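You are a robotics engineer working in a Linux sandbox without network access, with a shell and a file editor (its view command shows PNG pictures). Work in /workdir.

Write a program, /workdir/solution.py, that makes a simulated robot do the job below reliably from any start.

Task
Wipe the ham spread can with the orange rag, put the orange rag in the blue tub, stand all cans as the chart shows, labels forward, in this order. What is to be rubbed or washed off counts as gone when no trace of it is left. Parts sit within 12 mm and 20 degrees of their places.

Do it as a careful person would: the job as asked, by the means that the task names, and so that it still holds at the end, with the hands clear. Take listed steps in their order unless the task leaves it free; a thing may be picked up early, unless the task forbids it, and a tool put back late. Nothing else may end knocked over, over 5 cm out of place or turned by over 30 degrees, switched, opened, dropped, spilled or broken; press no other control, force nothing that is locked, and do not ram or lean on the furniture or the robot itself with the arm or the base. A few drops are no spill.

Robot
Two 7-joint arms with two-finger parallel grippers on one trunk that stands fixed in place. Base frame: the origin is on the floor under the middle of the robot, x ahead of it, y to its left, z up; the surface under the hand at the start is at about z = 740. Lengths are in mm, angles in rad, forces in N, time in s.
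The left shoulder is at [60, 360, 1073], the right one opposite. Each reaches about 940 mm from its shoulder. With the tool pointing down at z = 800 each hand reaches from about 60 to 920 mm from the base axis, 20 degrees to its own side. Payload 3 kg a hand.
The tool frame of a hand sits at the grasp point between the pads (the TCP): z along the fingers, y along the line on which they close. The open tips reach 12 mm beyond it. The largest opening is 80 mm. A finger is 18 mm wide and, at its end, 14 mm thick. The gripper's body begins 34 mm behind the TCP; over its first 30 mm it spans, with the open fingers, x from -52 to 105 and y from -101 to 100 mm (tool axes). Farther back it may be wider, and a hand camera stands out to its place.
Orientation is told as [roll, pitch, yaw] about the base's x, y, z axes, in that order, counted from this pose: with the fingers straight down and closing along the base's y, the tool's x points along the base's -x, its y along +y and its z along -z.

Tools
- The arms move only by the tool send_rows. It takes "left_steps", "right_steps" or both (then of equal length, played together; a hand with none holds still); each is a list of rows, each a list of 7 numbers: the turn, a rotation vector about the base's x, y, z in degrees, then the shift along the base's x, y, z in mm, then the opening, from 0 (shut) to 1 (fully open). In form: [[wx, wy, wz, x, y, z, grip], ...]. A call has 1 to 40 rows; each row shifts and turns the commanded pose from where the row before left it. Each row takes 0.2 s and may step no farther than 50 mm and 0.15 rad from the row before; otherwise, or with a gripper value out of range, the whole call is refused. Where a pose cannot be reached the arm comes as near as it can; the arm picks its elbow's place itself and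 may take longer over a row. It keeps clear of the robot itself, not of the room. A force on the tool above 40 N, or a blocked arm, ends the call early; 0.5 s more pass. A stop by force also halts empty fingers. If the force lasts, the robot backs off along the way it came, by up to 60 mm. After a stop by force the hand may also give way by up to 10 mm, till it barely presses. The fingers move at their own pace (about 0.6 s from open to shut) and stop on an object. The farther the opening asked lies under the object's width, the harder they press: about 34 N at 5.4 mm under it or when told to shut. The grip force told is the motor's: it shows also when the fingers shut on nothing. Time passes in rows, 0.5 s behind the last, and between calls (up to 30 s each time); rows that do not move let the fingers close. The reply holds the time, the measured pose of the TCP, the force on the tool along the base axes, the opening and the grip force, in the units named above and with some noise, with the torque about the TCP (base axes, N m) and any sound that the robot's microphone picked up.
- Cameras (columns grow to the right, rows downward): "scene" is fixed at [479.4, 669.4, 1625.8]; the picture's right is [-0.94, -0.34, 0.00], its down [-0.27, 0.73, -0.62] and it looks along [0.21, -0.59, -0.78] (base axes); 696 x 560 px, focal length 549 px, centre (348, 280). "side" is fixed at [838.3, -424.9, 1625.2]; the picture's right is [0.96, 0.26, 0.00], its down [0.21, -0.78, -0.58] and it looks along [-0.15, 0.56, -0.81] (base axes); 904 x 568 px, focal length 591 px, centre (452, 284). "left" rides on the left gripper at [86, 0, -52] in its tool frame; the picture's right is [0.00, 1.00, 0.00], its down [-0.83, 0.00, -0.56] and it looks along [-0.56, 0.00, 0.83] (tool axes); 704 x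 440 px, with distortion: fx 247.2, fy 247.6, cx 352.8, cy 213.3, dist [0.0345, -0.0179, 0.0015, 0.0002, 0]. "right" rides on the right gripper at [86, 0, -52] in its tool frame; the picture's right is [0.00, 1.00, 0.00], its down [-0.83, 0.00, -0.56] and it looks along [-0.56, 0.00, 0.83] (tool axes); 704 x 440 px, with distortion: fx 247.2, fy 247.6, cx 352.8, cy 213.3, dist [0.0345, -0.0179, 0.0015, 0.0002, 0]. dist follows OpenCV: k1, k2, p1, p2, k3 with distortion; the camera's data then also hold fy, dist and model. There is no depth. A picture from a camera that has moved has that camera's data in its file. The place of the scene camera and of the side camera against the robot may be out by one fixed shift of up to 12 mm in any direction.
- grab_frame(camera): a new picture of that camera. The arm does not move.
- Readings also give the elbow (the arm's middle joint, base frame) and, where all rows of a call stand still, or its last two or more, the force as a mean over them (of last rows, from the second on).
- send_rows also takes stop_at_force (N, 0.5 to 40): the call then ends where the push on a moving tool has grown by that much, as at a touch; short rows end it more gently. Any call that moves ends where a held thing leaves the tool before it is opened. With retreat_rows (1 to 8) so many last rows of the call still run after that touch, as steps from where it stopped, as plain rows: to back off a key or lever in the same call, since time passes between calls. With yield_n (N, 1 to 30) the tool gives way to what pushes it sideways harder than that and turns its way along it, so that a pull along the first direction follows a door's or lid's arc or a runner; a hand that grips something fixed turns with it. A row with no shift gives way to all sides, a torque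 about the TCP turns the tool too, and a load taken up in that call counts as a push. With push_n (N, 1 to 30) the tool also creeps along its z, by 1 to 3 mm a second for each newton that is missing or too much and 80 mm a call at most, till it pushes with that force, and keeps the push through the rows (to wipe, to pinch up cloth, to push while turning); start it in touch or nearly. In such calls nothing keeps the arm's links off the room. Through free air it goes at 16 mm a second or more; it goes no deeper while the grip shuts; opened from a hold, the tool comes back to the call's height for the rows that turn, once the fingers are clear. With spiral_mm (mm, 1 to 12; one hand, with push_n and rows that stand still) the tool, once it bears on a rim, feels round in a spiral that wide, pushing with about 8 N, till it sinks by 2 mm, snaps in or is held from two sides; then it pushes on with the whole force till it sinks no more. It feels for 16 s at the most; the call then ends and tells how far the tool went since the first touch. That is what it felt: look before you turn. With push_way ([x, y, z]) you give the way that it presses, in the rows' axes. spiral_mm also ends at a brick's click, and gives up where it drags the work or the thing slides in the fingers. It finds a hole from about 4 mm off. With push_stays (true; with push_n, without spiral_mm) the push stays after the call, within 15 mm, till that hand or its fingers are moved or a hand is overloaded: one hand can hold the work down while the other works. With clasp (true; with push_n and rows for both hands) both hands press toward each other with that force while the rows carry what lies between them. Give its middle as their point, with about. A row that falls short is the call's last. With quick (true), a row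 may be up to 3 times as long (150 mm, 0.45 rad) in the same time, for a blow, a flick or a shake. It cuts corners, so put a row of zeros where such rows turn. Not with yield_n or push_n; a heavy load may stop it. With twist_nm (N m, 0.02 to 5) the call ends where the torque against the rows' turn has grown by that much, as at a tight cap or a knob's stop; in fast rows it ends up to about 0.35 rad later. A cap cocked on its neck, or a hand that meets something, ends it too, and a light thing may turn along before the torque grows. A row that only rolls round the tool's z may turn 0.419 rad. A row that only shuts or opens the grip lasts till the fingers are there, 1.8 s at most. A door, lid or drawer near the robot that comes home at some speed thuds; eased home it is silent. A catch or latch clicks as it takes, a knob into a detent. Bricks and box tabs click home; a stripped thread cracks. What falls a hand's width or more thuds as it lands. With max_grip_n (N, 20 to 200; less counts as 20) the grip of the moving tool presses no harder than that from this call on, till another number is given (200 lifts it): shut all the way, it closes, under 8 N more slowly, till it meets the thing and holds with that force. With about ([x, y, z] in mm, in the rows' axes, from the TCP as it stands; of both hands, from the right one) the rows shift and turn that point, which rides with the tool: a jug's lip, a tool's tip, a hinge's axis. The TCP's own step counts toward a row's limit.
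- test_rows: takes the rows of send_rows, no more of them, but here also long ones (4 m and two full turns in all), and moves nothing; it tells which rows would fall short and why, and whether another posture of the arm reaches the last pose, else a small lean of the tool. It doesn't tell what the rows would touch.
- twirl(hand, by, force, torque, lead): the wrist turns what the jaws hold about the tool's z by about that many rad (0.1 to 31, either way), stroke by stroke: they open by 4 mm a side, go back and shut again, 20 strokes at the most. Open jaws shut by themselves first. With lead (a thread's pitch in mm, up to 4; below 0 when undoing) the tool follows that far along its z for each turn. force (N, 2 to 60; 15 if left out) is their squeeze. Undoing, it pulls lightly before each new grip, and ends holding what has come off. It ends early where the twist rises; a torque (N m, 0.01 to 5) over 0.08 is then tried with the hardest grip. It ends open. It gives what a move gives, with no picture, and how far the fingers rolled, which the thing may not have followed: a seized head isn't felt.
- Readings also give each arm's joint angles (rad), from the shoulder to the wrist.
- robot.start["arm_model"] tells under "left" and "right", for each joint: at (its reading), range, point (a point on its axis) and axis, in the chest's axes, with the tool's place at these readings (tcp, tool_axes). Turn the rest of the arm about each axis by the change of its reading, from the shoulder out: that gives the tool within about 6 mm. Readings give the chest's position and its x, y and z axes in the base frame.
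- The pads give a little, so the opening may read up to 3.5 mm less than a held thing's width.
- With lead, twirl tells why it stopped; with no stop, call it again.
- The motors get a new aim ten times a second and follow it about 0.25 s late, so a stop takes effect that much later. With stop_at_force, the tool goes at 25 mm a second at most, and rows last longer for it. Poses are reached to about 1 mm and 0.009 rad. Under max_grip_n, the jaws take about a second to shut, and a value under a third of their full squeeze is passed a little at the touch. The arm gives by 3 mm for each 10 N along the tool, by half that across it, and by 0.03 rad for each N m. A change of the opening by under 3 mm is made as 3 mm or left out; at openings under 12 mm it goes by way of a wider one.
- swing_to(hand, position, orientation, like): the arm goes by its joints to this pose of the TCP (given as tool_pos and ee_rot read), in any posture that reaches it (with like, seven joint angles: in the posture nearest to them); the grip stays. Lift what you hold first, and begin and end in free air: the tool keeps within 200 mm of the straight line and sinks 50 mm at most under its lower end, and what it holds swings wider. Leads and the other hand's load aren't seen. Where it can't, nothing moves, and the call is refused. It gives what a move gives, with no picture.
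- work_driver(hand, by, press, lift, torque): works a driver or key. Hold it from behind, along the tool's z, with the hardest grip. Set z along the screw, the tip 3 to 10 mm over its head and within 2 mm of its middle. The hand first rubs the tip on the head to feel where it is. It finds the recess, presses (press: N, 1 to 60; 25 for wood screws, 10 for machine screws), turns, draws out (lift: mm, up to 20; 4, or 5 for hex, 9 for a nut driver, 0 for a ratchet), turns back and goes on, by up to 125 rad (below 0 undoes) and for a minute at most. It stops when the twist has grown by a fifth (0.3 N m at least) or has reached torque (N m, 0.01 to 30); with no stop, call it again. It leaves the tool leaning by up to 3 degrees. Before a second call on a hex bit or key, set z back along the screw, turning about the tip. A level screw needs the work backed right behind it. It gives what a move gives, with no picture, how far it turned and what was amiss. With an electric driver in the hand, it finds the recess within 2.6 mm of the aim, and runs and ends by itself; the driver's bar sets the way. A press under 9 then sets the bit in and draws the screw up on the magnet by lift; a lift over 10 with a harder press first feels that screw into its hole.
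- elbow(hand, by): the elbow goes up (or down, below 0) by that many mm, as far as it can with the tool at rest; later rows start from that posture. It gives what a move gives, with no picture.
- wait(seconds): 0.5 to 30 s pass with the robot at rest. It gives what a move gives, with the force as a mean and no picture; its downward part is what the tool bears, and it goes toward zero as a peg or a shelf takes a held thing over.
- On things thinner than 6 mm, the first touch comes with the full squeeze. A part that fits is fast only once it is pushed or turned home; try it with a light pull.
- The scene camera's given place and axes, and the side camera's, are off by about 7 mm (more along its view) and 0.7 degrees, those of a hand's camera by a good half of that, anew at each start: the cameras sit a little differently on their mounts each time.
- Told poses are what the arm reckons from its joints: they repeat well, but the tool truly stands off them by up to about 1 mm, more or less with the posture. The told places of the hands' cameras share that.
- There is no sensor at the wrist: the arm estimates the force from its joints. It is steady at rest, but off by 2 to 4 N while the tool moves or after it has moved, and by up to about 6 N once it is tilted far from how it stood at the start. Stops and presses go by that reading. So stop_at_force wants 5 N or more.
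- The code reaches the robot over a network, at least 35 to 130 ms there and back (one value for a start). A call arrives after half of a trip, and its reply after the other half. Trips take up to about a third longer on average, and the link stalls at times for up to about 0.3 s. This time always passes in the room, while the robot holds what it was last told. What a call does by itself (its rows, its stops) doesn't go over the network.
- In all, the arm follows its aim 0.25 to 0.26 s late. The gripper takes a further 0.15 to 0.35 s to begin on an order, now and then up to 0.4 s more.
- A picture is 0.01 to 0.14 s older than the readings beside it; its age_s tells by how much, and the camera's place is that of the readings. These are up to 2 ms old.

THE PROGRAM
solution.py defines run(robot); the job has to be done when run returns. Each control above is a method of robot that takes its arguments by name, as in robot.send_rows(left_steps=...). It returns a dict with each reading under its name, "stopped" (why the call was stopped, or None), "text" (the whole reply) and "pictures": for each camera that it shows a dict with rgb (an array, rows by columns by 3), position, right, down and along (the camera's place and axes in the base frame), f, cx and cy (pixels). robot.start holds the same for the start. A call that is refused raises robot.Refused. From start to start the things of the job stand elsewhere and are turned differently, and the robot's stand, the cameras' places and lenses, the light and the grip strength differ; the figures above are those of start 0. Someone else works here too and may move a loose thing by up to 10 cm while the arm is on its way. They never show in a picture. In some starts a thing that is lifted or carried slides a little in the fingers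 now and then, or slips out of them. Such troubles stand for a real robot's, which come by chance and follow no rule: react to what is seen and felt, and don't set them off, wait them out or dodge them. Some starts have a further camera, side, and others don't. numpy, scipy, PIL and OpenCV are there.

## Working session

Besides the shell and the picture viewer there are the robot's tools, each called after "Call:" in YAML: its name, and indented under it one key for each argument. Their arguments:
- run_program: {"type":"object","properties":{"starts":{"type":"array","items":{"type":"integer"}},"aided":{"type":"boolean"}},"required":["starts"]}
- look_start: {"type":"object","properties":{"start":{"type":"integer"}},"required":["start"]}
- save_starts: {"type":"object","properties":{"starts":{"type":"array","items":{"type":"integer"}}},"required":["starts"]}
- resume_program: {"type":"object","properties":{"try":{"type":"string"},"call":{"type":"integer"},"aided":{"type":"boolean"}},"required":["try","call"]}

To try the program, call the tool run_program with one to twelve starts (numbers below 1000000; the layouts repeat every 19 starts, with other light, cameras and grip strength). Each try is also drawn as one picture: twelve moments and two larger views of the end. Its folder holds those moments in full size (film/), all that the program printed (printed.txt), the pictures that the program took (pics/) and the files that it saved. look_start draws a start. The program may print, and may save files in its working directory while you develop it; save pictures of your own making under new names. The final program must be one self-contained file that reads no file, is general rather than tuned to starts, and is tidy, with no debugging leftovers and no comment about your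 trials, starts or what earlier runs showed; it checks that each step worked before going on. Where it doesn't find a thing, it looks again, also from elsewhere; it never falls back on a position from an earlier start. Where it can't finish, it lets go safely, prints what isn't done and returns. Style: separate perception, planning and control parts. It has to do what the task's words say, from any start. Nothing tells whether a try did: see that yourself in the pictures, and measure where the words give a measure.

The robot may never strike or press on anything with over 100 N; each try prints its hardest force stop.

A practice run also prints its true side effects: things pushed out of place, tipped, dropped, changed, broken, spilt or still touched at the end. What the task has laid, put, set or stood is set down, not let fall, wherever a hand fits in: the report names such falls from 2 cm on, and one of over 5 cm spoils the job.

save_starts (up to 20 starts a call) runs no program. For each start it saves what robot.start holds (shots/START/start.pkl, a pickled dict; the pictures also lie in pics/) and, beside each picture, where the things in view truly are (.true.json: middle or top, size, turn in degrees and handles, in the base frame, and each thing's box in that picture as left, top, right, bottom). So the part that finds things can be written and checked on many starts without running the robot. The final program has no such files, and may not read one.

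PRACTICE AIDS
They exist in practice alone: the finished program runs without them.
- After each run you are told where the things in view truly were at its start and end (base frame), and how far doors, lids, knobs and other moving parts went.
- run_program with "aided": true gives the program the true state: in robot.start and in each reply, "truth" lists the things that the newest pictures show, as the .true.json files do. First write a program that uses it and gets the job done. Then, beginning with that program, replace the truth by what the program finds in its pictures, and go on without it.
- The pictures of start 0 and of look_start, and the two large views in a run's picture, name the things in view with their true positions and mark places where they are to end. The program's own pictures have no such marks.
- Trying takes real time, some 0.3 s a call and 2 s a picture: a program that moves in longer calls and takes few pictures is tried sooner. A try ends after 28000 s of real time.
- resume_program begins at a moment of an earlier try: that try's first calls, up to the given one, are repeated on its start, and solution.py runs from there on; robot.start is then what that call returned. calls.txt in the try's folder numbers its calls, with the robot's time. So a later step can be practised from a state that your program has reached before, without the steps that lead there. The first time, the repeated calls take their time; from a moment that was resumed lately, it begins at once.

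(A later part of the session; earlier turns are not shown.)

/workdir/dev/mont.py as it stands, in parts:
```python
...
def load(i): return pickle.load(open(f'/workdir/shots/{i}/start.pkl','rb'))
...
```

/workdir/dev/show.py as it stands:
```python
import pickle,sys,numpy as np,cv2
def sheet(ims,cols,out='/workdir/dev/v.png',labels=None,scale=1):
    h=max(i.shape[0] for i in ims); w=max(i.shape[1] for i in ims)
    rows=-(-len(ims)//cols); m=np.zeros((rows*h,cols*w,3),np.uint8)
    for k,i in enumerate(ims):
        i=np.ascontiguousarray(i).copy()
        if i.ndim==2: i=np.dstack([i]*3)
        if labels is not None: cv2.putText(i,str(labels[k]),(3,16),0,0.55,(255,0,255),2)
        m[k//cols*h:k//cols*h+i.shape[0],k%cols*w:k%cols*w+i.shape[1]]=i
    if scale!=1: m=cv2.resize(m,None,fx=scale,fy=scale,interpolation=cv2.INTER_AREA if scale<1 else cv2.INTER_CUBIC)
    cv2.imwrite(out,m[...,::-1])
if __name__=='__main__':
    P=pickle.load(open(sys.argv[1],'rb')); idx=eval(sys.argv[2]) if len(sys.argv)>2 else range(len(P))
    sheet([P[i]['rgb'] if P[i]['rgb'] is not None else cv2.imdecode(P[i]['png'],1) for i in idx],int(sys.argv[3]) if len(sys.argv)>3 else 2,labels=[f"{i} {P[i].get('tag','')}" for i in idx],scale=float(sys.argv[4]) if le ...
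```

Call:
run_program:
  starts: [115,116,118,119,122,123,124,126,127,129,130,131]
  aided: true

```text
start 115: the program ran to its end; ended at 615 s after 335 calls; force stops 0; side effects: none; picture: runs/010_start115/film.png
truly, at the start (base frame, mm): ham spread can middle [814.0, -143.0, 788.0], turned -97.0 degrees; orange rag middle [597.0, 179.0, 751.0], its own corners [[586.0, 281.0, 749.0], [661.0, 203.0, 743.0], [595.0, 96.0, 780.0], [662.0, 152.0, 755.0]], 51% lying open; rag tub top [627.0, 23.0, 744.0], turned -80.0 degrees; cream corn can middle [719.0, 462.0, 788.0], turned 18.0 degrees; tomato paste can middle [636.0, 465.0, 788.0], turned -162.0 degrees; herring can middle [553.0, 468.0, 788.0], turned -57.0 degrees; herring can middle [716.0, 378.0, 788.0], turned -137.0 degrees; coconut cream can middle [633.0, 381.0, 788.0], turned -77.0 degrees; chicken loaf can middle [550.0, 384.0, 788.0], turned -112.0 degrees; coconut cream can middle [891.0, -173.0, 788.0], turned -102.0 degrees; cream corn can middle [737.0, -112.0, 788.0], turned -172.0 degrees; tomato paste can middle [860.0, -251.0, 788.0], turned 38.0 degrees; herring can middle [783.0, -221.0, 788.0], turned -32.0 degrees; tomato paste can middle [706.0, -190.0, 788.0], turned -147.0 degrees; left delivery tray middle [635.0, 423.0, 751.0], turned -92.0 degrees; blue tub middle [627.0, 23.0, 760.0], turned -80.0 degrees
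truly, at the end (base frame, mm): ham spread can middle [746.0, 11.0, 806.0], turned -80.0 degrees; orange rag middle [623.0, 14.0, 762.0], its own corners [[606.0, 48.0, 747.0], [627.0, 80.0, 747.0], [615.0, -50.0, 748.0], [661.0, 73.0, 750.0]], 36% lying open; rag tub top [626.0, 22.0, 744.0], turned -80.0 degrees; cream corn can middle [830.0, 267.0, 850.0], turned -80.0 degrees; tomato paste can middle [704.0, 244.0, 806.0], turned -79.0 degrees; herring can middle [794.0, 99.0, 828.0], turned -80.0 degrees; herring can middle [781.0, 177.0, 828.0], turned -80.0 degrees; coconut cream can middle [858.0, 110.0, 850.0], turned -81.0 degrees; chicken loaf can middle [767.0, 256.0, 828.0], turned -80.0 degrees; coconut cream can middle [871.0, 31.0, 850.0], turned -80.0 degrees; cream corn can middle [843.0, 187.0, 850.0], turned -80.0 degrees; tomato paste can middle [718.0, 166.0, 806.0], turned -79.0 degrees; herring can middle [809.0, 21.0, 828.0], turned -81.0 degrees; tomato paste can middle [732.0, 88.0, 806.0], turned -79.0 degrees; left delivery tray middle [635.0, 423.0, 751.0], turned -92.0 degrees

start 116: the program ran to its end; ended at 627 s after 339 calls; force stops 0; side effects: none; picture: runs/010_start116/film.png
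truly, at the start (base frame, mm): ham spread can middle [726.0, -190.0, 788.0], turned -68.0 degrees; orange rag middle [593.0, 110.0, 751.0], its own corners [[595.0, 213.0, 749.0], [660.0, 126.0, 743.0], [580.0, 25.0, 778.0], [655.0, 76.0, 754.0]], 51% lying open; rag tub top [596.0, -52.0, 744.0], turned -88.0 degrees; cream corn can middle [822.0, 404.0, 788.0], turned 11.0 degrees; tomato paste can middle [740.0, 416.0, 788.0], turned -169.0 degrees; herring can middle [658.0, 429.0, 788.0], turned -64.0 degrees; herring can middle [810.0, 321.0, 788.0], turned -144.0 degrees; coconut cream can middle [727.0, 333.0, 788.0], turned -84.0 degrees; chicken loaf can middle [645.0, 346.0, 788.0], turned -119.0 degrees; coconut cream can middle [808.0, -179.0, 788.0], turned -73.0 degrees; cream corn can middle [643.0, -200.0, 788.0], turned -143.0 degrees; tomato paste can middle [819.0, -263.0, 788.0], turned 67.0 degrees; herring can middle [736.0, -273.0, 788.0], turned -3.0 degrees; tomato paste can middle [654.0, -284.0, 788.0], turned -118.0 degrees; blue tub middle [596.0, -52.0, 760.0], turned -88.0 degrees; right delivery tray middle [731.0, -231.0, 751.0], turned -83.0 degrees
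truly, at the end (base frame, mm): ham spread can middle [721.0, -76.0, 806.0], turned -88.0 degrees; orange rag middle [592.0, -57.0, 765.0], its own corners [[587.0, -106.0, 750.0], [573.0, -100.0, 749.0], [632.0, -6.0, 747.0], [560.0, -76.0, 755.0]], 32% lying open; rag tub top [596.0, -52.0, 744.0], turned -88.0 degrees; cream corn can middle [839.0, 86.0, 850.0], turned -87.0 degrees; tomato paste can middle [708.0, 160.0, 806.0], turned -86.0 degrees; herring can middle [780.0, 3.0, 828.0], turned -87.0 degrees; herring can middle [776.0, 83.0, 828.0], turned -87.0 degrees; coconut cream can middle [844.0, 6.0, 850.0], turned -87.0 degrees; chicken loaf can middle [773.0, 163.0, 828.0], turned -88.0 degrees; coconut cream can middle [850.0, -69.0, 850.0], turned -87.0 degrees; cream corn can middle [835.0, 165.0, 850.0], turned -87.0 degrees; tomato paste can middle [712.0, 83.0, 806.0], turned -87.0 degrees; herring can middle [785.0, -72.0, 828.0], turned -88.0 degrees; tomato paste can middle [717.0, 3.0, 806.0], turned -87.0 degrees; left delivery tray middle [734.0, 375.0, 751.0], turned -99.0 degrees

start 118: the program ran to its end; ended at 613 s after 337 calls; force stops 0; side effects: none; picture: runs/010_start118/film.png
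truly, at the start (base frame, mm): ham spread can middle [779.0, -247.0, 788.0], turned -102.0 degrees; orange rag middle [617.0, 94.0, 751.0], its own corners [[618.0, 197.0, 749.0], [684.0, 111.0, 743.0], [606.0, 12.0, 780.0], [679.0, 60.0, 755.0]], 51% lying open; rag tub top [630.0, -64.0, 744.0], turned -86.0 degrees; cream corn can middle [864.0, 358.0, 788.0], turned 21.0 degrees; tomato paste can middle [781.0, 356.0, 788.0], turned -159.0 degrees; herring can middle [698.0, 354.0, 788.0], turned -54.0 degrees; herring can middle [866.0, 274.0, 788.0], turned -134.0 degrees; coconut cream can middle [783.0, 272.0, 788.0], turned -74.0 degrees; chicken loaf can middle [700.0, 270.0, 788.0], turned -109.0 degrees; coconut cream can middle [853.0, -284.0, 788.0], turned -107.0 degrees; cream corn can middle [705.0, -210.0, 788.0], turned -177.0 degrees; tomato paste can middle [816.0, -359.0, 788.0], turned 33.0 degrees; herring can middle [741.0, -322.0, 788.0], turned -37.0 degrees; tomato paste can middle [667.0, -285.0, 788.0], turned -152.0 degrees; left delivery tray middle [782.0, 314.0, 751.0], turned -89.0 degrees; blue tub middle [630.0, -64.0, 760.0], turned -86.0 degrees
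truly, at the end (base frame, mm): ham spread can middle [747.0, -91.0, 806.0], turned -86.0 degrees; orange rag middle [628.0, -71.0, 758.0], its own corners [[581.0, -30.0, 755.0], [634.0, -2.0, 747.0], [610.0, -125.0, 751.0], [666.0, -13.0, 750.0]], 36% lying open; rag tub top [627.0, -64.0, 744.0], turned -86.0 degrees; cream corn can middle [859.0, 154.0, 850.0], turned -85.0 degrees; tomato paste can middle [732.0, 147.0, 806.0], turned -85.0 degrees; herring can middle [801.0, 71.0, 828.0], turned -86.0 degrees; herring can middle [806.0, -8.0, 828.0], turned -86.0 degrees; coconut cream can middle [870.0, -6.0, 850.0], turned -86.0 degrees; chicken loaf can middle [795.0, 150.0, 828.0], turned -86.0 degrees; coconut cream can middle [874.0, -83.0, 850.0], turned -86.0 degrees; cream corn can middle [864.0, 75.0, 850.0], turned -86.0 degrees; tomato paste can middle [736.0, 68.0, 806.0], turned -86.0 degrees; herring can middle [810.0, -87.0, 828.0], turned -86.0 degrees; tomato paste can middle [742.0, -12.0, 806.0], turned -86.0 degrees

start 119: the program ran to its end; ended at 631 s after 336 calls; force stops 0; side effects: none; picture: runs/010_start119/film.png
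truly, at the start (base frame, mm): ham spread can middle [732.0, -69.0, 788.0], turned -68.0 degrees; orange rag middle [571.0, 214.0, 751.0], its own corners [[556.0, 316.0, 749.0], [635.0, 241.0, 743.0], [573.0, 132.0, 780.0], [638.0, 190.0, 755.0]], 51% lying open; rag tub top [609.0, 60.0, 744.0], turned -78.0 degrees; cream corn can middle [653.0, 523.0, 788.0], turned 41.0 degrees; tomato paste can middle [575.0, 494.0, 788.0], turned -139.0 degrees; herring can middle [497.0, 465.0, 788.0], turned -34.0 degrees; herring can middle [682.0, 445.0, 788.0], turned -114.0 degrees; coconut cream can middle [605.0, 415.0, 788.0], turned -54.0 degrees; chicken loaf can middle [527.0, 386.0, 788.0], turned -89.0 degrees; coconut cream can middle [814.0, -59.0, 788.0], turned -73.0 degrees; cream corn can middle [650.0, -79.0, 788.0], turned -143.0 degrees; tomato paste can middle [825.0, -143.0, 788.0], turned 67.0 degrees; herring can middle [742.0, -153.0, 788.0], turned -3.0 degrees; tomato paste can middle [660.0, -163.0, 788.0], turned -118.0 degrees; left delivery tray middle [590.0, 455.0, 751.0], turned -69.0 degrees; right delivery tray middle [737.0, -111.0, 751.0], turned -83.0 degrees
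truly, at the end (base frame, mm): ham spread can middle [728.0, 53.0, 806.0], turned -78.0 degrees; orange rag middle [599.0, 55.0, 759.0], its own corners [[548.0, 103.0, 752.0], [612.0, 124.0, 760.0], [568.0, 9.0, 751.0], [638.0, 104.0, 747.0]], 35% lying open; rag tub top [602.0, 60.0, 744.0], turned -77.0 degrees; cream corn can middle [819.0, 235.0, 850.0], turned -78.0 degrees; tomato paste can middle [676.0, 285.0, 806.0], turned -77.0 degrees; herring can middle [773.0, 143.0, 828.0], turned -79.0 degrees; herring can middle [755.0, 221.0, 828.0], turned -78.0 degrees; coconut cream can middle [835.0, 157.0, 850.0], turned -78.0 degrees; chicken loaf can middle [739.0, 299.0, 828.0], turned -78.0 degrees; coconut cream can middle [851.0, 80.0, 850.0], turned -78.0 degrees; cream corn can middle [801.0, 313.0, 850.0], turned -77.0 degrees; tomato paste can middle [693.0, 207.0, 806.0], turned -77.0 degrees; herring can middle [791.0, 68.0, 828.0], turned -78.0 degrees; tomato paste can middle [711.0, 131.0, 806.0], turned -77.0 degrees; left delivery tray middle [590.0, 455.0, 751.0], turned -69.0 degrees

start 122: the program ran to its end; ended at 671 s after 366 calls; force stops 0; side effects: none; picture: runs/010_start122/film.png
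truly, at the start (base frame, mm): ham spread can middle [748.0, -221.0, 788.0], turned -81.0 degrees; orange rag middle [607.0, 108.0, 751.0], its own corners [[610.0, 212.0, 749.0], [674.0, 125.0, 743.0], [591.0, 21.0, 774.0], [669.0, 74.0, 754.0]], 52% lying open; rag tub top [604.0, -56.0, 744.0], turned -84.0 degrees; cream corn can middle [865.0, 370.0, 788.0], turned 15.0 degrees; tomato paste can middle [782.0, 378.0, 788.0], turned -165.0 degrees; herring can middle [699.0, 386.0, 788.0], turned -60.0 degrees; herring can middle [857.0, 287.0, 788.0], turned -140.0 degrees; coconut cream can middle [774.0, 295.0, 788.0], turned -80.0 degrees; chicken loaf can middle [691.0, 303.0, 788.0], turned -115.0 degrees; coconut cream can middle [830.0, -229.0, 788.0], turned -86.0 degrees; cream corn can middle [665.0, -212.0, 788.0], turned -156.0 degrees; tomato paste can middle [822.0, -313.0, 788.0], turned 54.0 degrees; herring can middle [739.0, -304.0, 788.0], turned -16.0 degrees; tomato paste can middle [656.0, -296.0, 788.0], turned -131.0 degrees; blue tub middle [604.0, -56.0, 760.0], turned -84.0 degrees; left delivery tray middle [778.0, 336.0, 751.0], turned -95.0 degrees
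truly, at the end (base frame, mm): ham spread can middle [734.0, -79.0, 806.0], turned -88.0 degrees; orange rag middle [607.0, -54.0, 760.0], its own corners [[575.0, -22.0, 747.0], [601.0, 4.0, 765.0], [641.0, -26.0, 753.0], [639.0, -3.0, 764.0]], 31% lying open; rag tub top [604.0, -56.0, 744.0], turned -84.0 degrees; cream corn can middle [852.0, 166.0, 850.0], turned -85.0 degrees; tomato paste can middle [722.0, 159.0, 806.0], turned -87.0 degrees; herring can middle [791.0, 82.0, 828.0], turned -87.0 degrees; herring can middle [794.0, 3.0, 828.0], turned -88.0 degrees; coconut cream can middle [859.0, 6.0, 850.0], turned -87.0 degrees; chicken loaf can middle [786.0, 162.0, 828.0], turned -88.0 degrees; coconut cream can middle [862.0, -73.0, 850.0], turned -87.0 degrees; cream corn can middle [854.0, 85.0, 850.0], turned -87.0 degrees; tomato paste can middle [726.0, 80.0, 806.0], turned -86.0 degrees; herring can middle [797.0, -76.0, 828.0], turned -88.0 degrees; tomato paste can middle [730.0, -1.0, 806.0], turned -87.0 degrees
Mishap: stopped in row 6 (left hand): the held thing left the tool; the commanded pose is now the measured one

start 123: the program ran to its end; ended at 698 s after 391 calls; force stops 0; side effects: none; picture: runs/010_start123/film.png
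truly, at the start (base frame, mm): ham spread can middle [656.0, -232.0, 788.0], turned -73.0 degrees; orange rag middle [603.0, 68.0, 751.0], its own corners [[612.0, 171.0, 749.0], [671.0, 80.0, 743.0], [586.0, -13.0, 780.0], [662.0, 29.0, 755.0]], 51% lying open; rag tub top [603.0, -91.0, 744.0], turned -91.0 degrees; cream corn can middle [860.0, 308.0, 788.0], turned 24.0 degrees; tomato paste can middle [778.0, 302.0, 788.0], turned -156.0 degrees; herring can middle [695.0, 296.0, 788.0], turned -51.0 degrees; herring can middle [866.0, 224.0, 788.0], turned -131.0 degrees; coconut cream can middle [784.0, 218.0, 788.0], turned -71.0 degrees; chicken loaf can middle [701.0, 212.0, 788.0], turned -106.0 degrees; coconut cream can middle [739.0, -230.0, 788.0], turned -78.0 degrees; cream corn can middle [573.0, -234.0, 788.0], turned -148.0 degrees; tomato paste can middle [741.0, -314.0, 788.0], turned 62.0 degrees; herring can middle [658.0, -316.0, 788.0], turned -8.0 degrees; tomato paste can middle [576.0, -318.0, 788.0], turned -123.0 degrees; right delivery tray middle [657.0, -274.0, 751.0], turned -88.0 degrees; blue tub middle [603.0, -91.0, 760.0], turned -91.0 degrees
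truly, at the end (base frame, mm): ham spread can middle [717.0, -128.0, 806.0], turned -91.0 degrees; orange rag middle [597.0, -97.0, 760.0], its own corners [[556.0, -56.0, 750.0], [585.0, -30.0, 751.0], [588.0, -139.0, 748.0], [613.0, -40.0, 747.0]], 35% lying open; rag tub top [598.0, -92.0, 744.0], turned -91.0 degrees; cream corn can middle [847.0, 29.0, 850.0], turned -90.0 degrees; tomato paste can middle [721.0, 111.0, 806.0], turned -90.0 degrees; herring can middle [784.0, 30.0, 828.0], turned -91.0 degrees; herring can middle [782.0, -48.0, 828.0], turned -91.0 degrees; coconut cream can middle [845.0, -51.0, 850.0], turned -91.0 degrees; chicken loaf can middle [786.0, 109.0, 828.0], turned -91.0 degrees; coconut cream can middle [845.0, -130.0, 850.0], turned -85.0 degrees; cream corn can middle [850.0, 108.0, 850.0], turned -91.0 degrees; tomato paste can middle [717.0, -48.0, 806.0], turned -90.0 degrees; herring can middle [781.0, -129.0, 828.0], turned -91.0 degrees; tomato paste can middle [720.0, 31.0, 806.0], turned -89.0 degrees; right delivery tray middle [658.0, -274.0, 751.0], turned -88.0 degrees
Mishap: the herring can is no longer where it was

start 124: the program ran to its end; ended at 607 s after 338 calls; force stops 0; side effects: none; picture: runs/010_start124/film.png
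truly, at the start (base frame, mm): ham spread can middle [775.0, -242.0, 788.0], turned -89.0 degrees; orange rag middle [596.0, 105.0, 750.0], its own corners [[599.0, 209.0, 749.0], [664.0, 122.0, 743.0], [574.0, 12.0, 766.0], [658.0, 71.0, 753.0]], 53% lying open; rag tub top [603.0, -66.0, 744.0], turned -89.0 degrees; cream corn can middle [808.0, 427.0, 788.0], turned 40.0 degrees; tomato paste can middle [730.0, 398.0, 788.0], turned -140.0 degrees; herring can middle [652.0, 370.0, 788.0], turned -35.0 degrees; herring can middle [836.0, 348.0, 788.0], turned -115.0 degrees; coconut cream can middle [758.0, 319.0, 788.0], turned -55.0 degrees; chicken loaf can middle [680.0, 291.0, 788.0], turned -90.0 degrees; coconut cream can middle [855.0, -262.0, 788.0], turned -94.0 degrees; cream corn can middle [694.0, -221.0, 788.0], turned -164.0 degrees; tomato paste can middle [834.0, -344.0, 788.0], turned 46.0 degrees; herring can middle [754.0, -323.0, 788.0], turned -24.0 degrees; tomato paste can middle [673.0, -302.0, 788.0], turned -139.0 degrees; left delivery tray middle [744.0, 359.0, 751.0], turned -70.0 degrees; blue tub middle [603.0, -66.0, 760.0], turned -89.0 degrees
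truly, at the end (base frame, mm): ham spread can middle [722.0, -82.0, 806.0], turned -88.0 degrees; orange rag middle [609.0, -56.0, 764.0], its own corners [[562.0, -39.0, 751.0], [644.0, -8.0, 753.0], [647.0, -83.0, 747.0], [620.0, 4.0, 752.0]], 27% lying open; rag tub top [603.0, -66.0, 744.0], turned -89.0 degrees; cream corn can middle [841.0, 162.0, 850.0], turned -87.0 degrees; tomato paste can middle [711.0, 158.0, 806.0], turned -86.0 degrees; herring can middle [783.0, 1.0, 828.0], turned -88.0 degrees; herring can middle [778.0, 80.0, 828.0], turned -87.0 degrees; coconut cream can middle [847.0, 3.0, 850.0], turned -88.0 degrees; chicken loaf can middle [774.0, 160.0, 828.0], turned -87.0 degrees; coconut cream can middle [849.0, -77.0, 850.0], turned -87.0 degrees; cream corn can middle [843.0, 86.0, 850.0], turned -86.0 degrees; tomato paste can middle [716.0, 76.0, 806.0], turned -87.0 degrees; herring can middle [787.0, -79.0, 828.0], turned -87.0 degrees; tomato paste can middle [719.0, -6.0, 806.0], turned -87.0 degrees; left delivery tray middle [744.0, 359.0, 751.0], turned -70.0 degrees

start 126: the program ran to its end; ended at 648 s after 354 calls; force stops 0; side effects: none; picture: runs/010_start126/film.png
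truly, at the start (base frame, mm): ham spread can middle [805.0, -241.0, 788.0], turned -92.0 degrees; orange rag middle [600.0, 105.0, 751.0], its own corners [[602.0, 208.0, 749.0], [667.0, 121.0, 743.0], [588.0, 23.0, 780.0], [662.0, 70.0, 755.0]], 51% lying open; rag tub top [611.0, -54.0, 744.0], turned -87.0 degrees; cream corn can middle [758.0, 430.0, 788.0], turned 46.0 degrees; tomato paste can middle [684.0, 393.0, 788.0], turned -134.0 degrees; herring can middle [609.0, 357.0, 788.0], turned -29.0 degrees; herring can middle [795.0, 355.0, 788.0], turned -109.0 degrees; coconut cream can middle [721.0, 318.0, 788.0], turned -49.0 degrees; chicken loaf can middle [647.0, 281.0, 788.0], turned -84.0 degrees; coconut cream can middle [885.0, -265.0, 788.0], turned -97.0 degrees; cream corn can middle [726.0, -216.0, 788.0], turned -167.0 degrees; tomato paste can middle [859.0, -346.0, 788.0], turned 43.0 degrees; herring can middle [780.0, -321.0, 788.0], turned -27.0 degrees; tomato paste can middle [701.0, -296.0, 788.0], turned -142.0 degrees; right delivery tray middle [793.0, -281.0, 751.0], turned -107.0 degrees; blue tub middle [611.0, -54.0, 760.0], turned -87.0 degrees
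truly, at the end (base frame, mm): ham spread can middle [727.0, -82.0, 806.0], turned -88.0 degrees; orange rag middle [606.0, -61.0, 760.0], its own corners [[561.0, -19.0, 750.0], [624.0, 2.0, 754.0], [594.0, -63.0, 747.0], [630.0, -14.0, 746.0]], 31% lying open; rag tub top [607.0, -54.0, 744.0], turned -87.0 degrees; cream corn can middle [844.0, 163.0, 850.0], turned -87.0 degrees; tomato paste can middle [714.0, 156.0, 806.0], turned -87.0 degrees; herring can middle [787.0, 1.0, 828.0], turned -88.0 degrees; herring can middle [782.0, 80.0, 828.0], turned -87.0 degrees; coconut cream can middle [852.0, 3.0, 850.0], turned -87.0 degrees; chicken loaf can middle [780.0, 159.0, 828.0], turned -88.0 degrees; coconut cream can middle [856.0, -76.0, 850.0], turned -88.0 degrees; cream corn can middle [848.0, 87.0, 850.0], turned -86.0 degrees; tomato paste can middle [719.0, 76.0, 806.0], turned -87.0 degrees; herring can middle [791.0, -79.0, 828.0], turned -88.0 degrees; tomato paste can middle [723.0, -3.0, 806.0], turned -86.0 degrees; left delivery tray middle [702.0, 356.0, 751.0], turned -64.0 degrees

start 127: the program ran to its end; ended at 580 s after 322 calls; force stops 0; side effects: none; picture: runs/010_start127/film.png
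truly, at the start (base frame, mm): ham spread can middle [709.0, -184.0, 788.0], turned -75.0 degrees; orange rag middle [592.0, 118.0, 751.0], its own corners [[591.0, 221.0, 749.0], [659.0, 136.0, 743.0], [584.0, 35.0, 780.0], [655.0, 85.0, 755.0]], 51% lying open; rag tub top [609.0, -41.0, 744.0], turned -85.0 degrees; cream corn can middle [863.0, 400.0, 788.0], turned 6.0 degrees; tomato paste can middle [783.0, 420.0, 788.0], turned -174.0 degrees; herring can middle [702.0, 439.0, 788.0], turned -69.0 degrees; herring can middle [844.0, 318.0, 788.0], turned -149.0 degrees; coconut cream can middle [763.0, 338.0, 788.0], turned -89.0 degrees; chicken loaf can middle [682.0, 358.0, 788.0], turned -124.0 degrees; coconut cream can middle [792.0, -184.0, 788.0], turned -80.0 degrees; cream corn can middle [626.0, -184.0, 788.0], turned -150.0 degrees; tomato paste can middle [792.0, -268.0, 788.0], turned 60.0 degrees; herring can middle [709.0, -268.0, 788.0], turned -10.0 degrees; tomato paste can middle [626.0, -268.0, 788.0], turned -125.0 degrees; right delivery tray middle [709.0, -226.0, 751.0], turned -90.0 degrees; blue tub middle [609.0, -41.0, 760.0], turned -85.0 degrees
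truly, at the end (base frame, mm): ham spread can middle [727.0, -63.0, 806.0], turned -85.0 degrees; orange rag middle [606.0, -46.0, 759.0], its own corners [[557.0, 1.0, 753.0], [623.0, 22.0, 747.0], [577.0, -88.0, 752.0], [645.0, 5.0, 748.0]], 36% lying open; rag tub top [605.0, -41.0, 744.0], turned -85.0 degrees; cream corn can middle [840.0, 106.0, 850.0], turned -84.0 degrees; tomato paste can middle [706.0, 173.0, 806.0], turned -85.0 degrees; herring can middle [775.0, 100.0, 828.0], turned -84.0 degrees; herring can middle [782.0, 22.0, 828.0], turned -85.0 degrees; coconut cream can middle [847.0, 27.0, 850.0], turned -85.0 degrees; chicken loaf can middle [769.0, 179.0, 828.0], turned -85.0 degrees; coconut cream can middle [855.0, -51.0, 850.0], turned -85.0 degrees; cream corn can middle [832.0, 186.0, 850.0], turned -83.0 degrees; tomato paste can middle [713.0, 95.0, 806.0], turned -84.0 degrees; herring can middle [790.0, -57.0, 828.0], turned -86.0 degrees; tomato paste can middle [720.0, 15.0, 806.0], turned -85.0 degrees

start 129: the program ran to its end; ended at 635 s after 337 calls; force stops 0; side effects: none; picture: runs/010_start129/film.png
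truly, at the start (base frame, mm): ham spread can middle [726.0, -246.0, 788.0], turned -83.0 degrees; orange rag middle [599.0, 91.0, 751.0], its own corners [[603.0, 194.0, 749.0], [667.0, 107.0, 743.0], [583.0, 3.0, 774.0], [661.0, 56.0, 754.0]], 52% lying open; rag tub top [609.0, -74.0, 744.0], turned -87.0 degrees; cream corn can middle [833.0, 387.0, 788.0], turned 13.0 degrees; tomato paste can middle [751.0, 397.0, 788.0], turned -167.0 degrees; herring can middle [669.0, 407.0, 788.0], turned -62.0 degrees; herring can middle [823.0, 304.0, 788.0], turned -142.0 degrees; coconut cream can middle [741.0, 314.0, 788.0], turned -82.0 degrees; chicken loaf can middle [658.0, 324.0, 788.0], turned -117.0 degrees; coconut cream can middle [808.0, -257.0, 788.0], turned -88.0 degrees; cream corn can middle [643.0, -235.0, 788.0], turned -158.0 degrees; tomato paste can middle [796.0, -340.0, 788.0], turned 52.0 degrees; herring can middle [714.0, -329.0, 788.0], turned -18.0 degrees; tomato paste can middle [632.0, -318.0, 788.0], turned -133.0 degrees; blue tub middle [609.0, -74.0, 760.0], turned -87.0 degrees; right delivery tray middle [720.0, -287.0, 751.0], turned -98.0 degrees
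truly, at the end (base frame, mm): ham spread can middle [726.0, -96.0, 806.0], turned -88.0 degrees; orange rag middle [616.0, -72.0, 761.0], its own corners [[586.0, -104.0, 751.0], [634.0, -9.0, 747.0], [658.0, -90.0, 747.0], [592.0, -5.0, 771.0]], 29% lying open; rag tub top [613.0, -74.0, 744.0], turned -87.0 degrees; cream corn can middle [844.0, 149.0, 850.0], turned -86.0 degrees; tomato paste can middle [715.0, 141.0, 806.0], turned -87.0 degrees; herring can middle [787.0, -14.0, 828.0], turned -88.0 degrees; herring can middle [782.0, 64.0, 828.0], turned -87.0 degrees; coconut cream can middle [851.0, -10.0, 850.0], turned -87.0 degrees; chicken loaf can middle [780.0, 144.0, 828.0], turned -88.0 degrees; coconut cream can middle [854.0, -90.0, 850.0], turned -88.0 degrees; cream corn can middle [847.0, 68.0, 850.0], turned -87.0 degrees; tomato paste can middle [718.0, 62.0, 806.0], turned -87.0 degrees; herring can middle [790.0, -93.0, 828.0], turned -88.0 degrees; tomato paste can middle [722.0, -17.0, 806.0], turned -87.0 degrees; right delivery tray middle [720.0, -287.0, 751.0], turned -98.0 degrees; left delivery tray middle [746.0, 356.0, 751.0], turned -97.0 degrees

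start 130: the program ran to its end; ended at 625 s after 337 calls; force stops 0; side effects: none; picture: runs/010_start130/film.png
truly, at the start (base frame, mm): ham spread can middle [759.0, -156.0, 788.0], turned -47.0 degrees; orange rag middle [581.0, 175.0, 750.0], its own corners [[571.0, 278.0, 749.0], [646.0, 200.0, 743.0], [573.0, 82.0, 769.0], [647.0, 149.0, 753.0]], 52% lying open; rag tub top [623.0, 13.0, 744.0], turned -78.0 degrees; cream corn can middle [813.0, 511.0, 788.0], turned 29.0 degrees; tomato paste can middle [731.0, 499.0, 788.0], turned -151.0 degrees; herring can middle [648.0, 486.0, 788.0], turned -46.0 degrees; herring can middle [825.0, 428.0, 788.0], turned -126.0 degrees; coconut cream can middle [743.0, 416.0, 788.0], turned -66.0 degrees; chicken loaf can middle [661.0, 403.0, 788.0], turned -101.0 degrees; coconut cream can middle [832.0, -117.0, 788.0], turned -52.0 degrees; cream corn can middle [686.0, -195.0, 788.0], turned -122.0 degrees; tomato paste can middle [872.0, -191.0, 788.0], turned 88.0 degrees; herring can middle [799.0, -230.0, 788.0], turned 18.0 degrees; tomato paste can middle [726.0, -269.0, 788.0], turned -97.0 degrees; right delivery tray middle [779.0, -193.0, 751.0], turned -62.0 degrees; blue tub middle [623.0, 13.0, 760.0], turned -78.0 degrees
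truly, at the end (base frame, mm): ham spread can middle [730.0, 6.0, 806.0], turned -80.0 degrees; orange rag middle [623.0, 7.0, 759.0], its own corners [[611.0, 26.0, 747.0], [597.0, 71.0, 747.0], [628.0, -40.0, 751.0], [639.0, 72.0, 751.0]], 34% lying open; rag tub top [622.0, 12.0, 744.0], turned -78.0 degrees; cream corn can middle [815.0, 262.0, 850.0], turned -80.0 degrees; tomato paste can middle [689.0, 240.0, 806.0], turned -80.0 degrees; herring can middle [780.0, 95.0, 828.0], turned -80.0 degrees; herring can middle [765.0, 172.0, 828.0], turned -81.0 degrees; coconut cream can middle [843.0, 106.0, 850.0], turned -81.0 degrees; chicken loaf can middle [753.0, 251.0, 828.0], turned -81.0 degrees; coconut cream can middle [856.0, 28.0, 850.0], turned -80.0 degrees; cream corn can middle [828.0, 183.0, 850.0], turned -81.0 degrees; tomato paste can middle [702.0, 161.0, 806.0], turned -80.0 degrees; herring can middle [793.0, 17.0, 828.0], turned -79.0 degrees; tomato paste can middle [716.0, 85.0, 806.0], turned -80.0 degrees; left delivery tray middle [737.0, 457.0, 751.0], turned -81.0 degrees

start 131: the program ran to its end; ended at 910 s after 497 calls; force stops 0; side effects: none; picture: runs/010_start131/film.png
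truly, at the start (base frame, mm): ham spread can middle [752.0, -209.0, 788.0], turned -100.0 degrees; orange rag middle [599.0, 132.0, 751.0], its own corners [[598.0, 235.0, 749.0], [665.0, 150.0, 743.0], [590.0, 49.0, 780.0], [662.0, 99.0, 755.0]], 51% lying open; rag tub top [615.0, -27.0, 744.0], turned -85.0 degrees; cream corn can middle [873.0, 380.0, 788.0], turned 8.0 degrees; tomato paste can middle [791.0, 398.0, 788.0], turned -172.0 degrees; herring can middle [710.0, 415.0, 788.0], turned -67.0 degrees; herring can middle [855.0, 298.0, 788.0], turned -147.0 degrees; coconut cream can middle [774.0, 315.0, 788.0], turned -87.0 degrees; chicken loaf can middle [692.0, 333.0, 788.0], turned -122.0 degrees; coconut cream can middle [827.0, -243.0, 788.0], turned -105.0 degrees; cream corn can middle [676.0, -174.0, 788.0], turned -175.0 degrees; tomato paste can middle [792.0, -319.0, 788.0], turned 35.0 degrees; herring can middle [717.0, -285.0, 788.0], turned -35.0 degrees; tomato paste can middle [641.0, -250.0, 788.0], turned -150.0 degrees; blue tub middle [615.0, -27.0, 760.0], turned -85.0 degrees
truly, at the end (base frame, mm): ham spread can middle [732.0, -50.0, 806.0], turned -85.0 degrees; orange rag middle [613.0, -25.0, 762.0], its own corners [[564.0, 16.0, 754.0], [614.0, 39.0, 773.0], [620.0, -9.0, 747.0], [652.0, 26.0, 755.0]], 31% lying open; rag tub top [612.0, -27.0, 744.0], turned -85.0 degrees; cream corn can middle [846.0, 117.0, 850.0], turned -84.0 degrees; tomato paste can middle [712.0, 187.0, 806.0], turned -84.0 degrees; herring can middle [782.0, 112.0, 828.0], turned -86.0 degrees; herring can middle [789.0, 33.0, 828.0], turned -85.0 degrees; coconut cream can middle [853.0, 37.0, 850.0], turned -85.0 degrees; chicken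 loaf can middle [776.0, 192.0, 828.0], turned -86.0 degrees; coconut cream can middle [859.0, -40.0, 850.0], turned -86.0 degrees; cream corn can middle [839.0, 196.0, 850.0], turned -85.0 degrees; tomato paste can middle [718.0, 108.0, 806.0], turned -85.0 degrees; herring can middle [795.0, -46.0, 828.0], turned -86.0 degrees; tomato paste can middle [725.0, 28.0, 806.0], turned -85.0 degrees
Mishap: stopped in row 15 (left hand): the held thing left the tool; the commanded pose is now the measured one
Mishap: the left hand fell short by 9 mm and 3 degrees
Mishap: the left hand fell short by 9 mm and 3 degrees
Mishap: the fingers met something on their way down to the chicken loaf can
Mishap: no can that is still wanted can be seen and reached
```

```bash
cd /workdir; grep -B3 -A1 MISHAP runs/010_start122/log.txt | cut -c1-150; echo; grep -B3 MISHAP runs/010_start123/log.txt | cut -c1-150; echo;  grep -v "survey" runs/010_start131/log.txt | grep -B5 -A2 MISHAP | sed 's/  */ /g' | cut -c1-170
```

```text
  pic 73 left look_at_held 475.8
  fit_held moved [0.1 0.8 0. ] spin -0.4 m 0.57 err [0.2 0.9 0. ] front -0 lean 0.0/0 
  send left 21 {} 477.6 [666.2, -211.6, 942.2] F [-1.5, 1.4, -0.5] gap 0.0 stopped in row 6 (left hand): the held thing left the tool; the commanded p
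MISHAP stopped in row 6 (left hand): the held thing left the tool; the commanded pose is now the measured one
  send left 1 {} 479.2 [665.9, -211.7, 942.2] F [-0.7, 1.2, 0.1] gap 67.0 None

  send right 1 {} 383.9 [449.8, -420.0, 1059.9] F [-0.2, -0.8, -0.1] gap 67.3 None
  pic 62 right pick 387.6
  find_again None
MISHAP the herring can is no longer where it was

 send left 10 {'stop_at_force': 9.0} 222.4 [792.0, 397.7, 811.3] F [-1.0, -0.3, -0.2] gap 67.0 None
 send left 1 {} 224.1 [792.1, 397.7, 811.3] F [-1.2, -0.4, 0.4] gap 53.6 None
 pic 33 left look_at_held 224.1
 fit_held moved [0.4 0.4 0. ] spin -0.4 m 0.94 err [ 0.8 -0.4 0. ] front -0 lean 0.0/0 
 send left 22 {} 227.8 [747.4, 278.5, 932.6] F [0.2, 1.3, -1.1] gap 0.0 stopped in row 15 (left hand): the held thing left the tool; the commanded pose is now the measure
MISHAP stopped in row 15 (left hand): the held thing left the tool; the commanded pose is now the measured one
 send left 1 {} 229.2 [747.2, 278.6, 932.5] F [-0.9, 0.0, -0.3] gap 67.0 None
 find_tub (array([612.5, -27.5]), 6.0)
--
 send right 1 {} 328.1 [718.3, 106.7, 830.8] F [1.7, -0.2, -0.3] gap 61.6 None
 pic 57 right place 329.7
 find_again tomato paste can [717.6 107. 806. ] moved [-0.9 0.2 0. ] m 0.90 err [-0.4 -1. 0. ] front -2 lean 0.0/0 
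MOVE left herring can [710.6 415. 744. ] -> (1, 1) yaw 25->7 tilt 0.0 depth 20.0 cpu 1.4
 swing_to right 0.55 -> 0.01 [0.5 0. 0.5] None
MISHAP the left hand fell short by 9 mm and 3 degrees
MISHAP the left hand fell short by 9 mm and 3 degrees
 swing_to left 0.339 -> 0.007 [-0.4 0.1 0. ] None
 find_tub (array([612.5, -27.5]), 6.0)
--
MOVE left chicken loaf can [692.9 332.5 744. ] -> (1, 0) yaw 295->332 tilt 0.0 depth 20.0 cpu 1.3
 swing_to right 0.49 -> 0.009 [-0.9 -0.4 -0.2] None
 pic 77 left pick 420.9
 find_again chicken loaf can [693.8 333. 788. ] moved [0.9 0.5 0. ] m 0.95 err [0.8 0. 0. ] front 1 lean 0.0/0 
 send left 10 {'stop_at_force': 9.0} 424.2 [695.1, 332.8, 839.3] F [-0.9, -1.9, 1.0] gap 67.0 stopped in row 7 (left hand): the force on the tool changed by as much as wa
MISHAP the fingers met something on their way down to the chicken loaf can
 find_tub (array([612.5, -27.5]), 6.0)
 find_cans 11 3:[710.7 415. 788. ]-157/0.84 3:[ 715.8 -285.4 788. ]-124/0.84 4:[ 825.9 -243. 788. ]166/0.91 5:[693. 332.7 788. ]147/0.90 1:[ 675.7 -174.1 788. ]95/0.71 3:
--
 send left 8 {'stop_at_force': 5.0} 711.9 [846.8, 116.3, 878.7] F [1.0, -0.3, -0.3] gap 53.6 stopped in row 8 (left hand): the force on the tool changed by as much as was
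 send left 1 {} 713.5 [846.8, 116.3, 878.8] F [0.9, -0.6, 1.3] gap 61.6 None
 pic 132 left place 715.0
 find_again cream corn can [846.2 117.2 850. ] moved [0.1 0.1 0. ] m 0.69 err [0.2 0.2 0. ] front -1 lean 0.0/0 
MOVE None cpu 0.0
MISHAP no can that is still wanted can be seen and reached
 find_tub (array([612.5, -27.5]), 6.0)
 find_cans 12 4:[763.9 315.1 788. ]-176/0.91 2:[798.9 355.7 788. ]70/0.86 2:[718.1 107.4 806. ]-177/0.88 2:[724.8 27.4 806. ]-177/0.87 0:[731.3 -50.3 806. ]-175/0.77 5:[7
```

```bash
cd /workdir && grep "find_cans" runs/010_start131/log.txt | sed 's/  */ /g; s/\.[0-9]* / /g' | cut -c1-420; grep -A12 "no can that" runs/010_start131/log.txt | tail -1 | cut -c1-100;  grep -v survey runs/010_start131/log.txt | tail -22 | sed 's/  */ /g' | cut -c1-150; cat > dev/tr.py <<'E'
# changes of the true state from picture to picture, for things that are not in the hand
import pickle,sys,numpy as np
P=pickle.load(open(sys.argv[1]+'/pics.pkl','rb')); known=[]
lo,hi=(int(sys.argv[2]),int(sys.argv[3])) if len(sys.argv)>3 else (14,999)
for i,p in enumerate(P):
    t=p['truth']; t=(t['things'] if isinstance(t,dict) else t) or []
    for x in t:
        if 'centre' not in x: continue
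        c=np.array(x['centre']); tcp=np.array(p['state'][p['cam']+'_tool_pos'])
        if p['tag'] in('look_at_held',) and np.linalg.norm(c-tcp)<60: continue
        if not any(k['name']==x['name'] and np.linalg.norm(c-k['centre'])<3 and abs((k.get('yaw',0)-x.get('yaw',0)+180)%360-180)<6 for k in known):
            known.append(x)
            if lo<=i<=hi and not (p['tag']=='place' and np.linalg.norm((c-tcp)[:2])<30): print(i,p['tag'],x['name'],c,x.get('yaw'),x.get('tilt'))
E
python3 dev/tr.py runs/010_start131; python3 dev/tr.py runs/010_start122;  python3 dev/tr.py runs/010_start123; python3 dev/show.py runs/010_start131/pics.pkl "[35,36,77,80]" 2 0.8
```

```text
 find_cans 12 3:[710 415 788 ]-157/0 3:[ 715 -285 788 ]-124/0 1:[ 676 -174 788 ]95/0 5:[692 333 788 ]148/0 4:[773 314 788 ]-178/0 4:[ 826 -244 788 ]166/0 3:[854 298 788 ]124/0 0:[ 750 -209 788 ]171/0 2:[ 791 -320 788 ]-56/0 2:[791 397 788 ]98/0 2:[ 640 -250 788 ]120/0 1:[872 379 788 ]-83/0.75
 find_cans 12 3:[710 415 788 ]-157/0 4:[ 825 -243 788 ]165/0 5:[692 333 788 ]148/0 3:[ 715 -285 788 ]-125/0 2:[ 791 -319 788 ]-55/0 1:[ 675 -174 788 ]95/0 3:[854 298 788 ]125/0 1:[872 379 788 ]-83/0 2:[724 26 806 ]-177/0 0:[731 -51 806 ]-176/0 4:[773 314 788 ]-178/0 -1:[456 64 788.]0/0.00
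 find_cans 11 3:[710 415 788 ]-157/0 4:[ 825 -243 788 ]165/0 5:[692 333 788 ]148/0 3:[ 715 -285 788 ]-125/0 2:[ 791 -319 788 ]-55/0 1:[ 675 -174 788 ]95/0 3:[854 298 788 ]125/0 1:[872 379 788 ]-83/0 2:[724 26 806 ]-177/0 0:[731 -51 806 ]-176/0 4:[773 314 788 ]-178/0.85
 find_cans 12 4:[ 825 -242 788 ]166/0 5:[692 332 788 ]148/0 3:[710 414 788 ]-157/0 3:[ 715 -285 788 ]-124/0 1:[ 675 -174 788 ]95/0 3:[854 297 788 ]124/0 1:[872 380 788 ]-81/0 2:[717 107 806 ]-176/0 2:[724 27 806 ]-176/0 0:[731 -50 806 ]-175/0 4:[774 315 788 ]-178/0 -1:[468 38 788 ]0/0.00
 find_cans 12 4:[ 825 -242 788 ]166/0 5:[692 332 788 ]148/0 3:[710 414 788 ]-157/0 3:[ 715 -285 788 ]-124/0 1:[ 675 -174 788 ]95/0 3:[854 297 788 ]124/0 1:[872 380 788 ]-81/0 2:[717 107 806 ]-176/0 2:[724 27 806 ]-176/0 0:[731 -50 806 ]-175/0 4:[774 314 788 ]-178/0 -1:[391 73 788 ]3/0.29
 find_cans 11 3:[710 415 788 ]-157/0 3:[ 715 -285 788 ]-124/0 4:[ 825 -243 788 ]166/0 5:[693 332 788 ]147/0 1:[ 675 -174 788 ]95/0 3:[854 298 788 ]125/0 1:[873 379 788 ]-82/0 2:[717 107 806 ]-177/0 2:[724 27 806 ]-176/0 0:[731 -50 806 ]-176/0 -1:[788 319 788 ]-50/0.17
 find_cans 11 3:[710 415 788 ]-157/0 3:[ 715 -285 788 ]-124/0 4:[ 825 -243 788 ]166/0 5:[693 332 788 ]147/0 1:[ 675 -174 788 ]95/0 3:[854 298 788 ]125/0 1:[873 380 788.]-82/0 2:[717 107 806 ]-177/0 2:[724 27 806 ]-176/0 0:[731 -50 806 ]-176/0 -1:[784 318 788 ]-126/0.29
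 find_cans 12 4:[763 315 788 ]-176/0 2:[798 355 788 ]70/0 2:[718 107 806 ]-177/0 2:[724 27 806 ]-177/0 0:[731 -50 806 ]-175/0 5:[776 191 828 ]-176/0 3:[781 110 828 ]-178/0 3:[788 32 828 ]-176/0 3:[794 -46 828 ]-177/0 1:[839 195 850 ]-176/0 1:[845 116 850 ]-176/0 4:[858 -40 850 ]-177/0.82
 find_cans 12 2:[712 186 806 ]-175/0 2:[717 107 806 ]-176/0 2:[724 27 806 ]-176/0 0:[731 -50 806 ]-174/0 5:[775 191 828 ]-175/0 3:[782 111 828 ]-176/0 3:[788 32 828 ]-175/0 3:[794 -47 828 ]-177/0 1:[839 195 850 ]-176/0 1:[845 117 850 ]-175/0 4:[852 35 850 ]-176/0 4:[858 -41 850 ]-177/0.85
  pic 144 right survey 752.6
MOVE left coconut cream can [763.9 315.1 744. ] -> (2, 2) yaw 320->321 tilt 22.0 depth 15.0 cpu 2.5
 send left 1 {} 816.5 [713.0, 185.5, 891.7] F [-0.2, -0.7, -0.8] gap 67.4 None
 pic 156 left pick 818.8
 find_again coconut cream can [763.8 314.5 788. ] moved [-0.1 -0.6 0. ] m 0.96 err [ 0.8 -0.5 0. ] front -1 lean 0.0/0 
 send left 9 {'stop_at_force': 9.0} 822.5 [763.9, 314.5, 816.7] F [2.4, -1.2, 0.1] gap 67.4 None
 send left 1 {} 824.1 [763.8, 314.6, 816.8] F [2.4, -1.6, 0.3] gap 53.6 None
 pic 157 left look_at_held 824.1
 fit_held moved [0.3 0.4 0. ] spin 0.8 m 0.95 err [ 0.2 -0.1 0. ] front -0 lean 0.0/0 
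 pic 158 left look_at_held 828.6
 fit_held moved [-0. 0.3 -0.1] spin -0.9 m 0.93 err [-0.4 0. -0.6] front -0 lean 1.0/1 
 send left 18 {'stop_at_force': 12.0} 834.2 [852.5, 38.8, 902.3] F [1.5, -1.5, -1.7] gap 53.6 None
 pic 159 left look_at_held 834.2
 fit_held moved [ 0.3 0.1 -0.4] spin 0.5 m 0.93 err [-0. -0.3 -1. ] front -0 lean 1.0/1 
 send left 8 {'stop_at_force': 5.0} 837.8 [851.3, 38.6, 880.0] F [1.9, -0.8, -0.5] gap 53.6 stopped in row 8 (left hand): the force on the tool change
 send left 1 {} 839.3 [851.2, 38.6, 880.0] F [0.9, -0.7, -0.3] gap 61.6 None
 pic 160 left place 840.9
 find_again coconut cream can [853.4 37.6 850. ] moved [ 1. -0.5 0. ] m 0.94 err [0.4 0.6 0. ] front 1 lean 0.0/0 
 raise_elbow left 0.7 -> 0.7 [ 0. -0.3 0. ] None
 raise_elbow left 0.77 -> 0.246 [ 0.1 0.1 -0.6] None
 find_tub (array([612.5, -27.5]), 6.0)
 find_cans 12 2:[712.2 186.2 806. ]-175/0.89 2:[717.9 107.3 806. ]-176/0.89 2:[724.7 27.3 806. ]-176/0.89 0:[731.5 -50.5 806. ]-174/0.83 5:[775.7 191.
 rag_in_tub ((array([614.9, -22.9, 760. ]), 1679), np.float64(0.0))
14 study_chart can chart [1075.  104.  923.] -85.0 0
16 peer_at orange rag [715. -76. 967.] None None
17 peer_at orange rag [716. -73. 967.] None None
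18 peer_at orange rag [ 728. -106.  967.] None None
19 lay_rag_in_tub orange rag [613. -25. 762.] None None
19 lay_rag_in_tub blue tub [612. -27. 760.] -85.0 0
34 survey tomato paste can [762. 318. 876.] -141.0 0
58 survey tomato paste can [779. 324. 876.] -142.0 0
78 survey tomato paste can [780. 321. 876.] -142.0 0
98 pick tomato paste can [794. 321. 876.] -159.0 2
99 look_at_held tomato paste can [838. 343. 844.] 168.0 55
99 look_at_held coconut cream can [770. 314. 788.] -90.0 0
104 look_at_held cream corn can [876. 381. 788.] 9.0 0
104 look_at_held coconut cream can [768. 316. 789.] -90.0 4
105 look_at_held tomato paste can [799. 355. 788.] 160.0 0
105 look_at_held coconut cream can [764. 315. 788.] -86.0 0
14 study_chart can chart [ 1.078e+03 -1.000e+00  9.230e+02] -82.0 0
16 peer_at orange rag [713. -88. 966.] None None
18 peer_at orange rag [ 720. -136.  967.] None None
19 lay_rag_in_tub orange rag [607. -54. 760.] None None
37 pick enamel mug [1107. -494.  780.] -107.0 0
74 survey cream corn can [ 679. -215.  788.] -156.0 0
14 study_chart can chart [1061. -116.  923.] -94.0 0
16 peer_at orange rag [686. -99. 970.] None None
18 peer_at orange rag [590.  44. 970.] None None
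19 lay_rag_in_tub orange rag [597. -97. 760.] None None
19 lay_rag_in_tub blue tub [598. -92. 760.] -91.0 0
62 pick herring can [642.  24. 784.] -109.0 0
```

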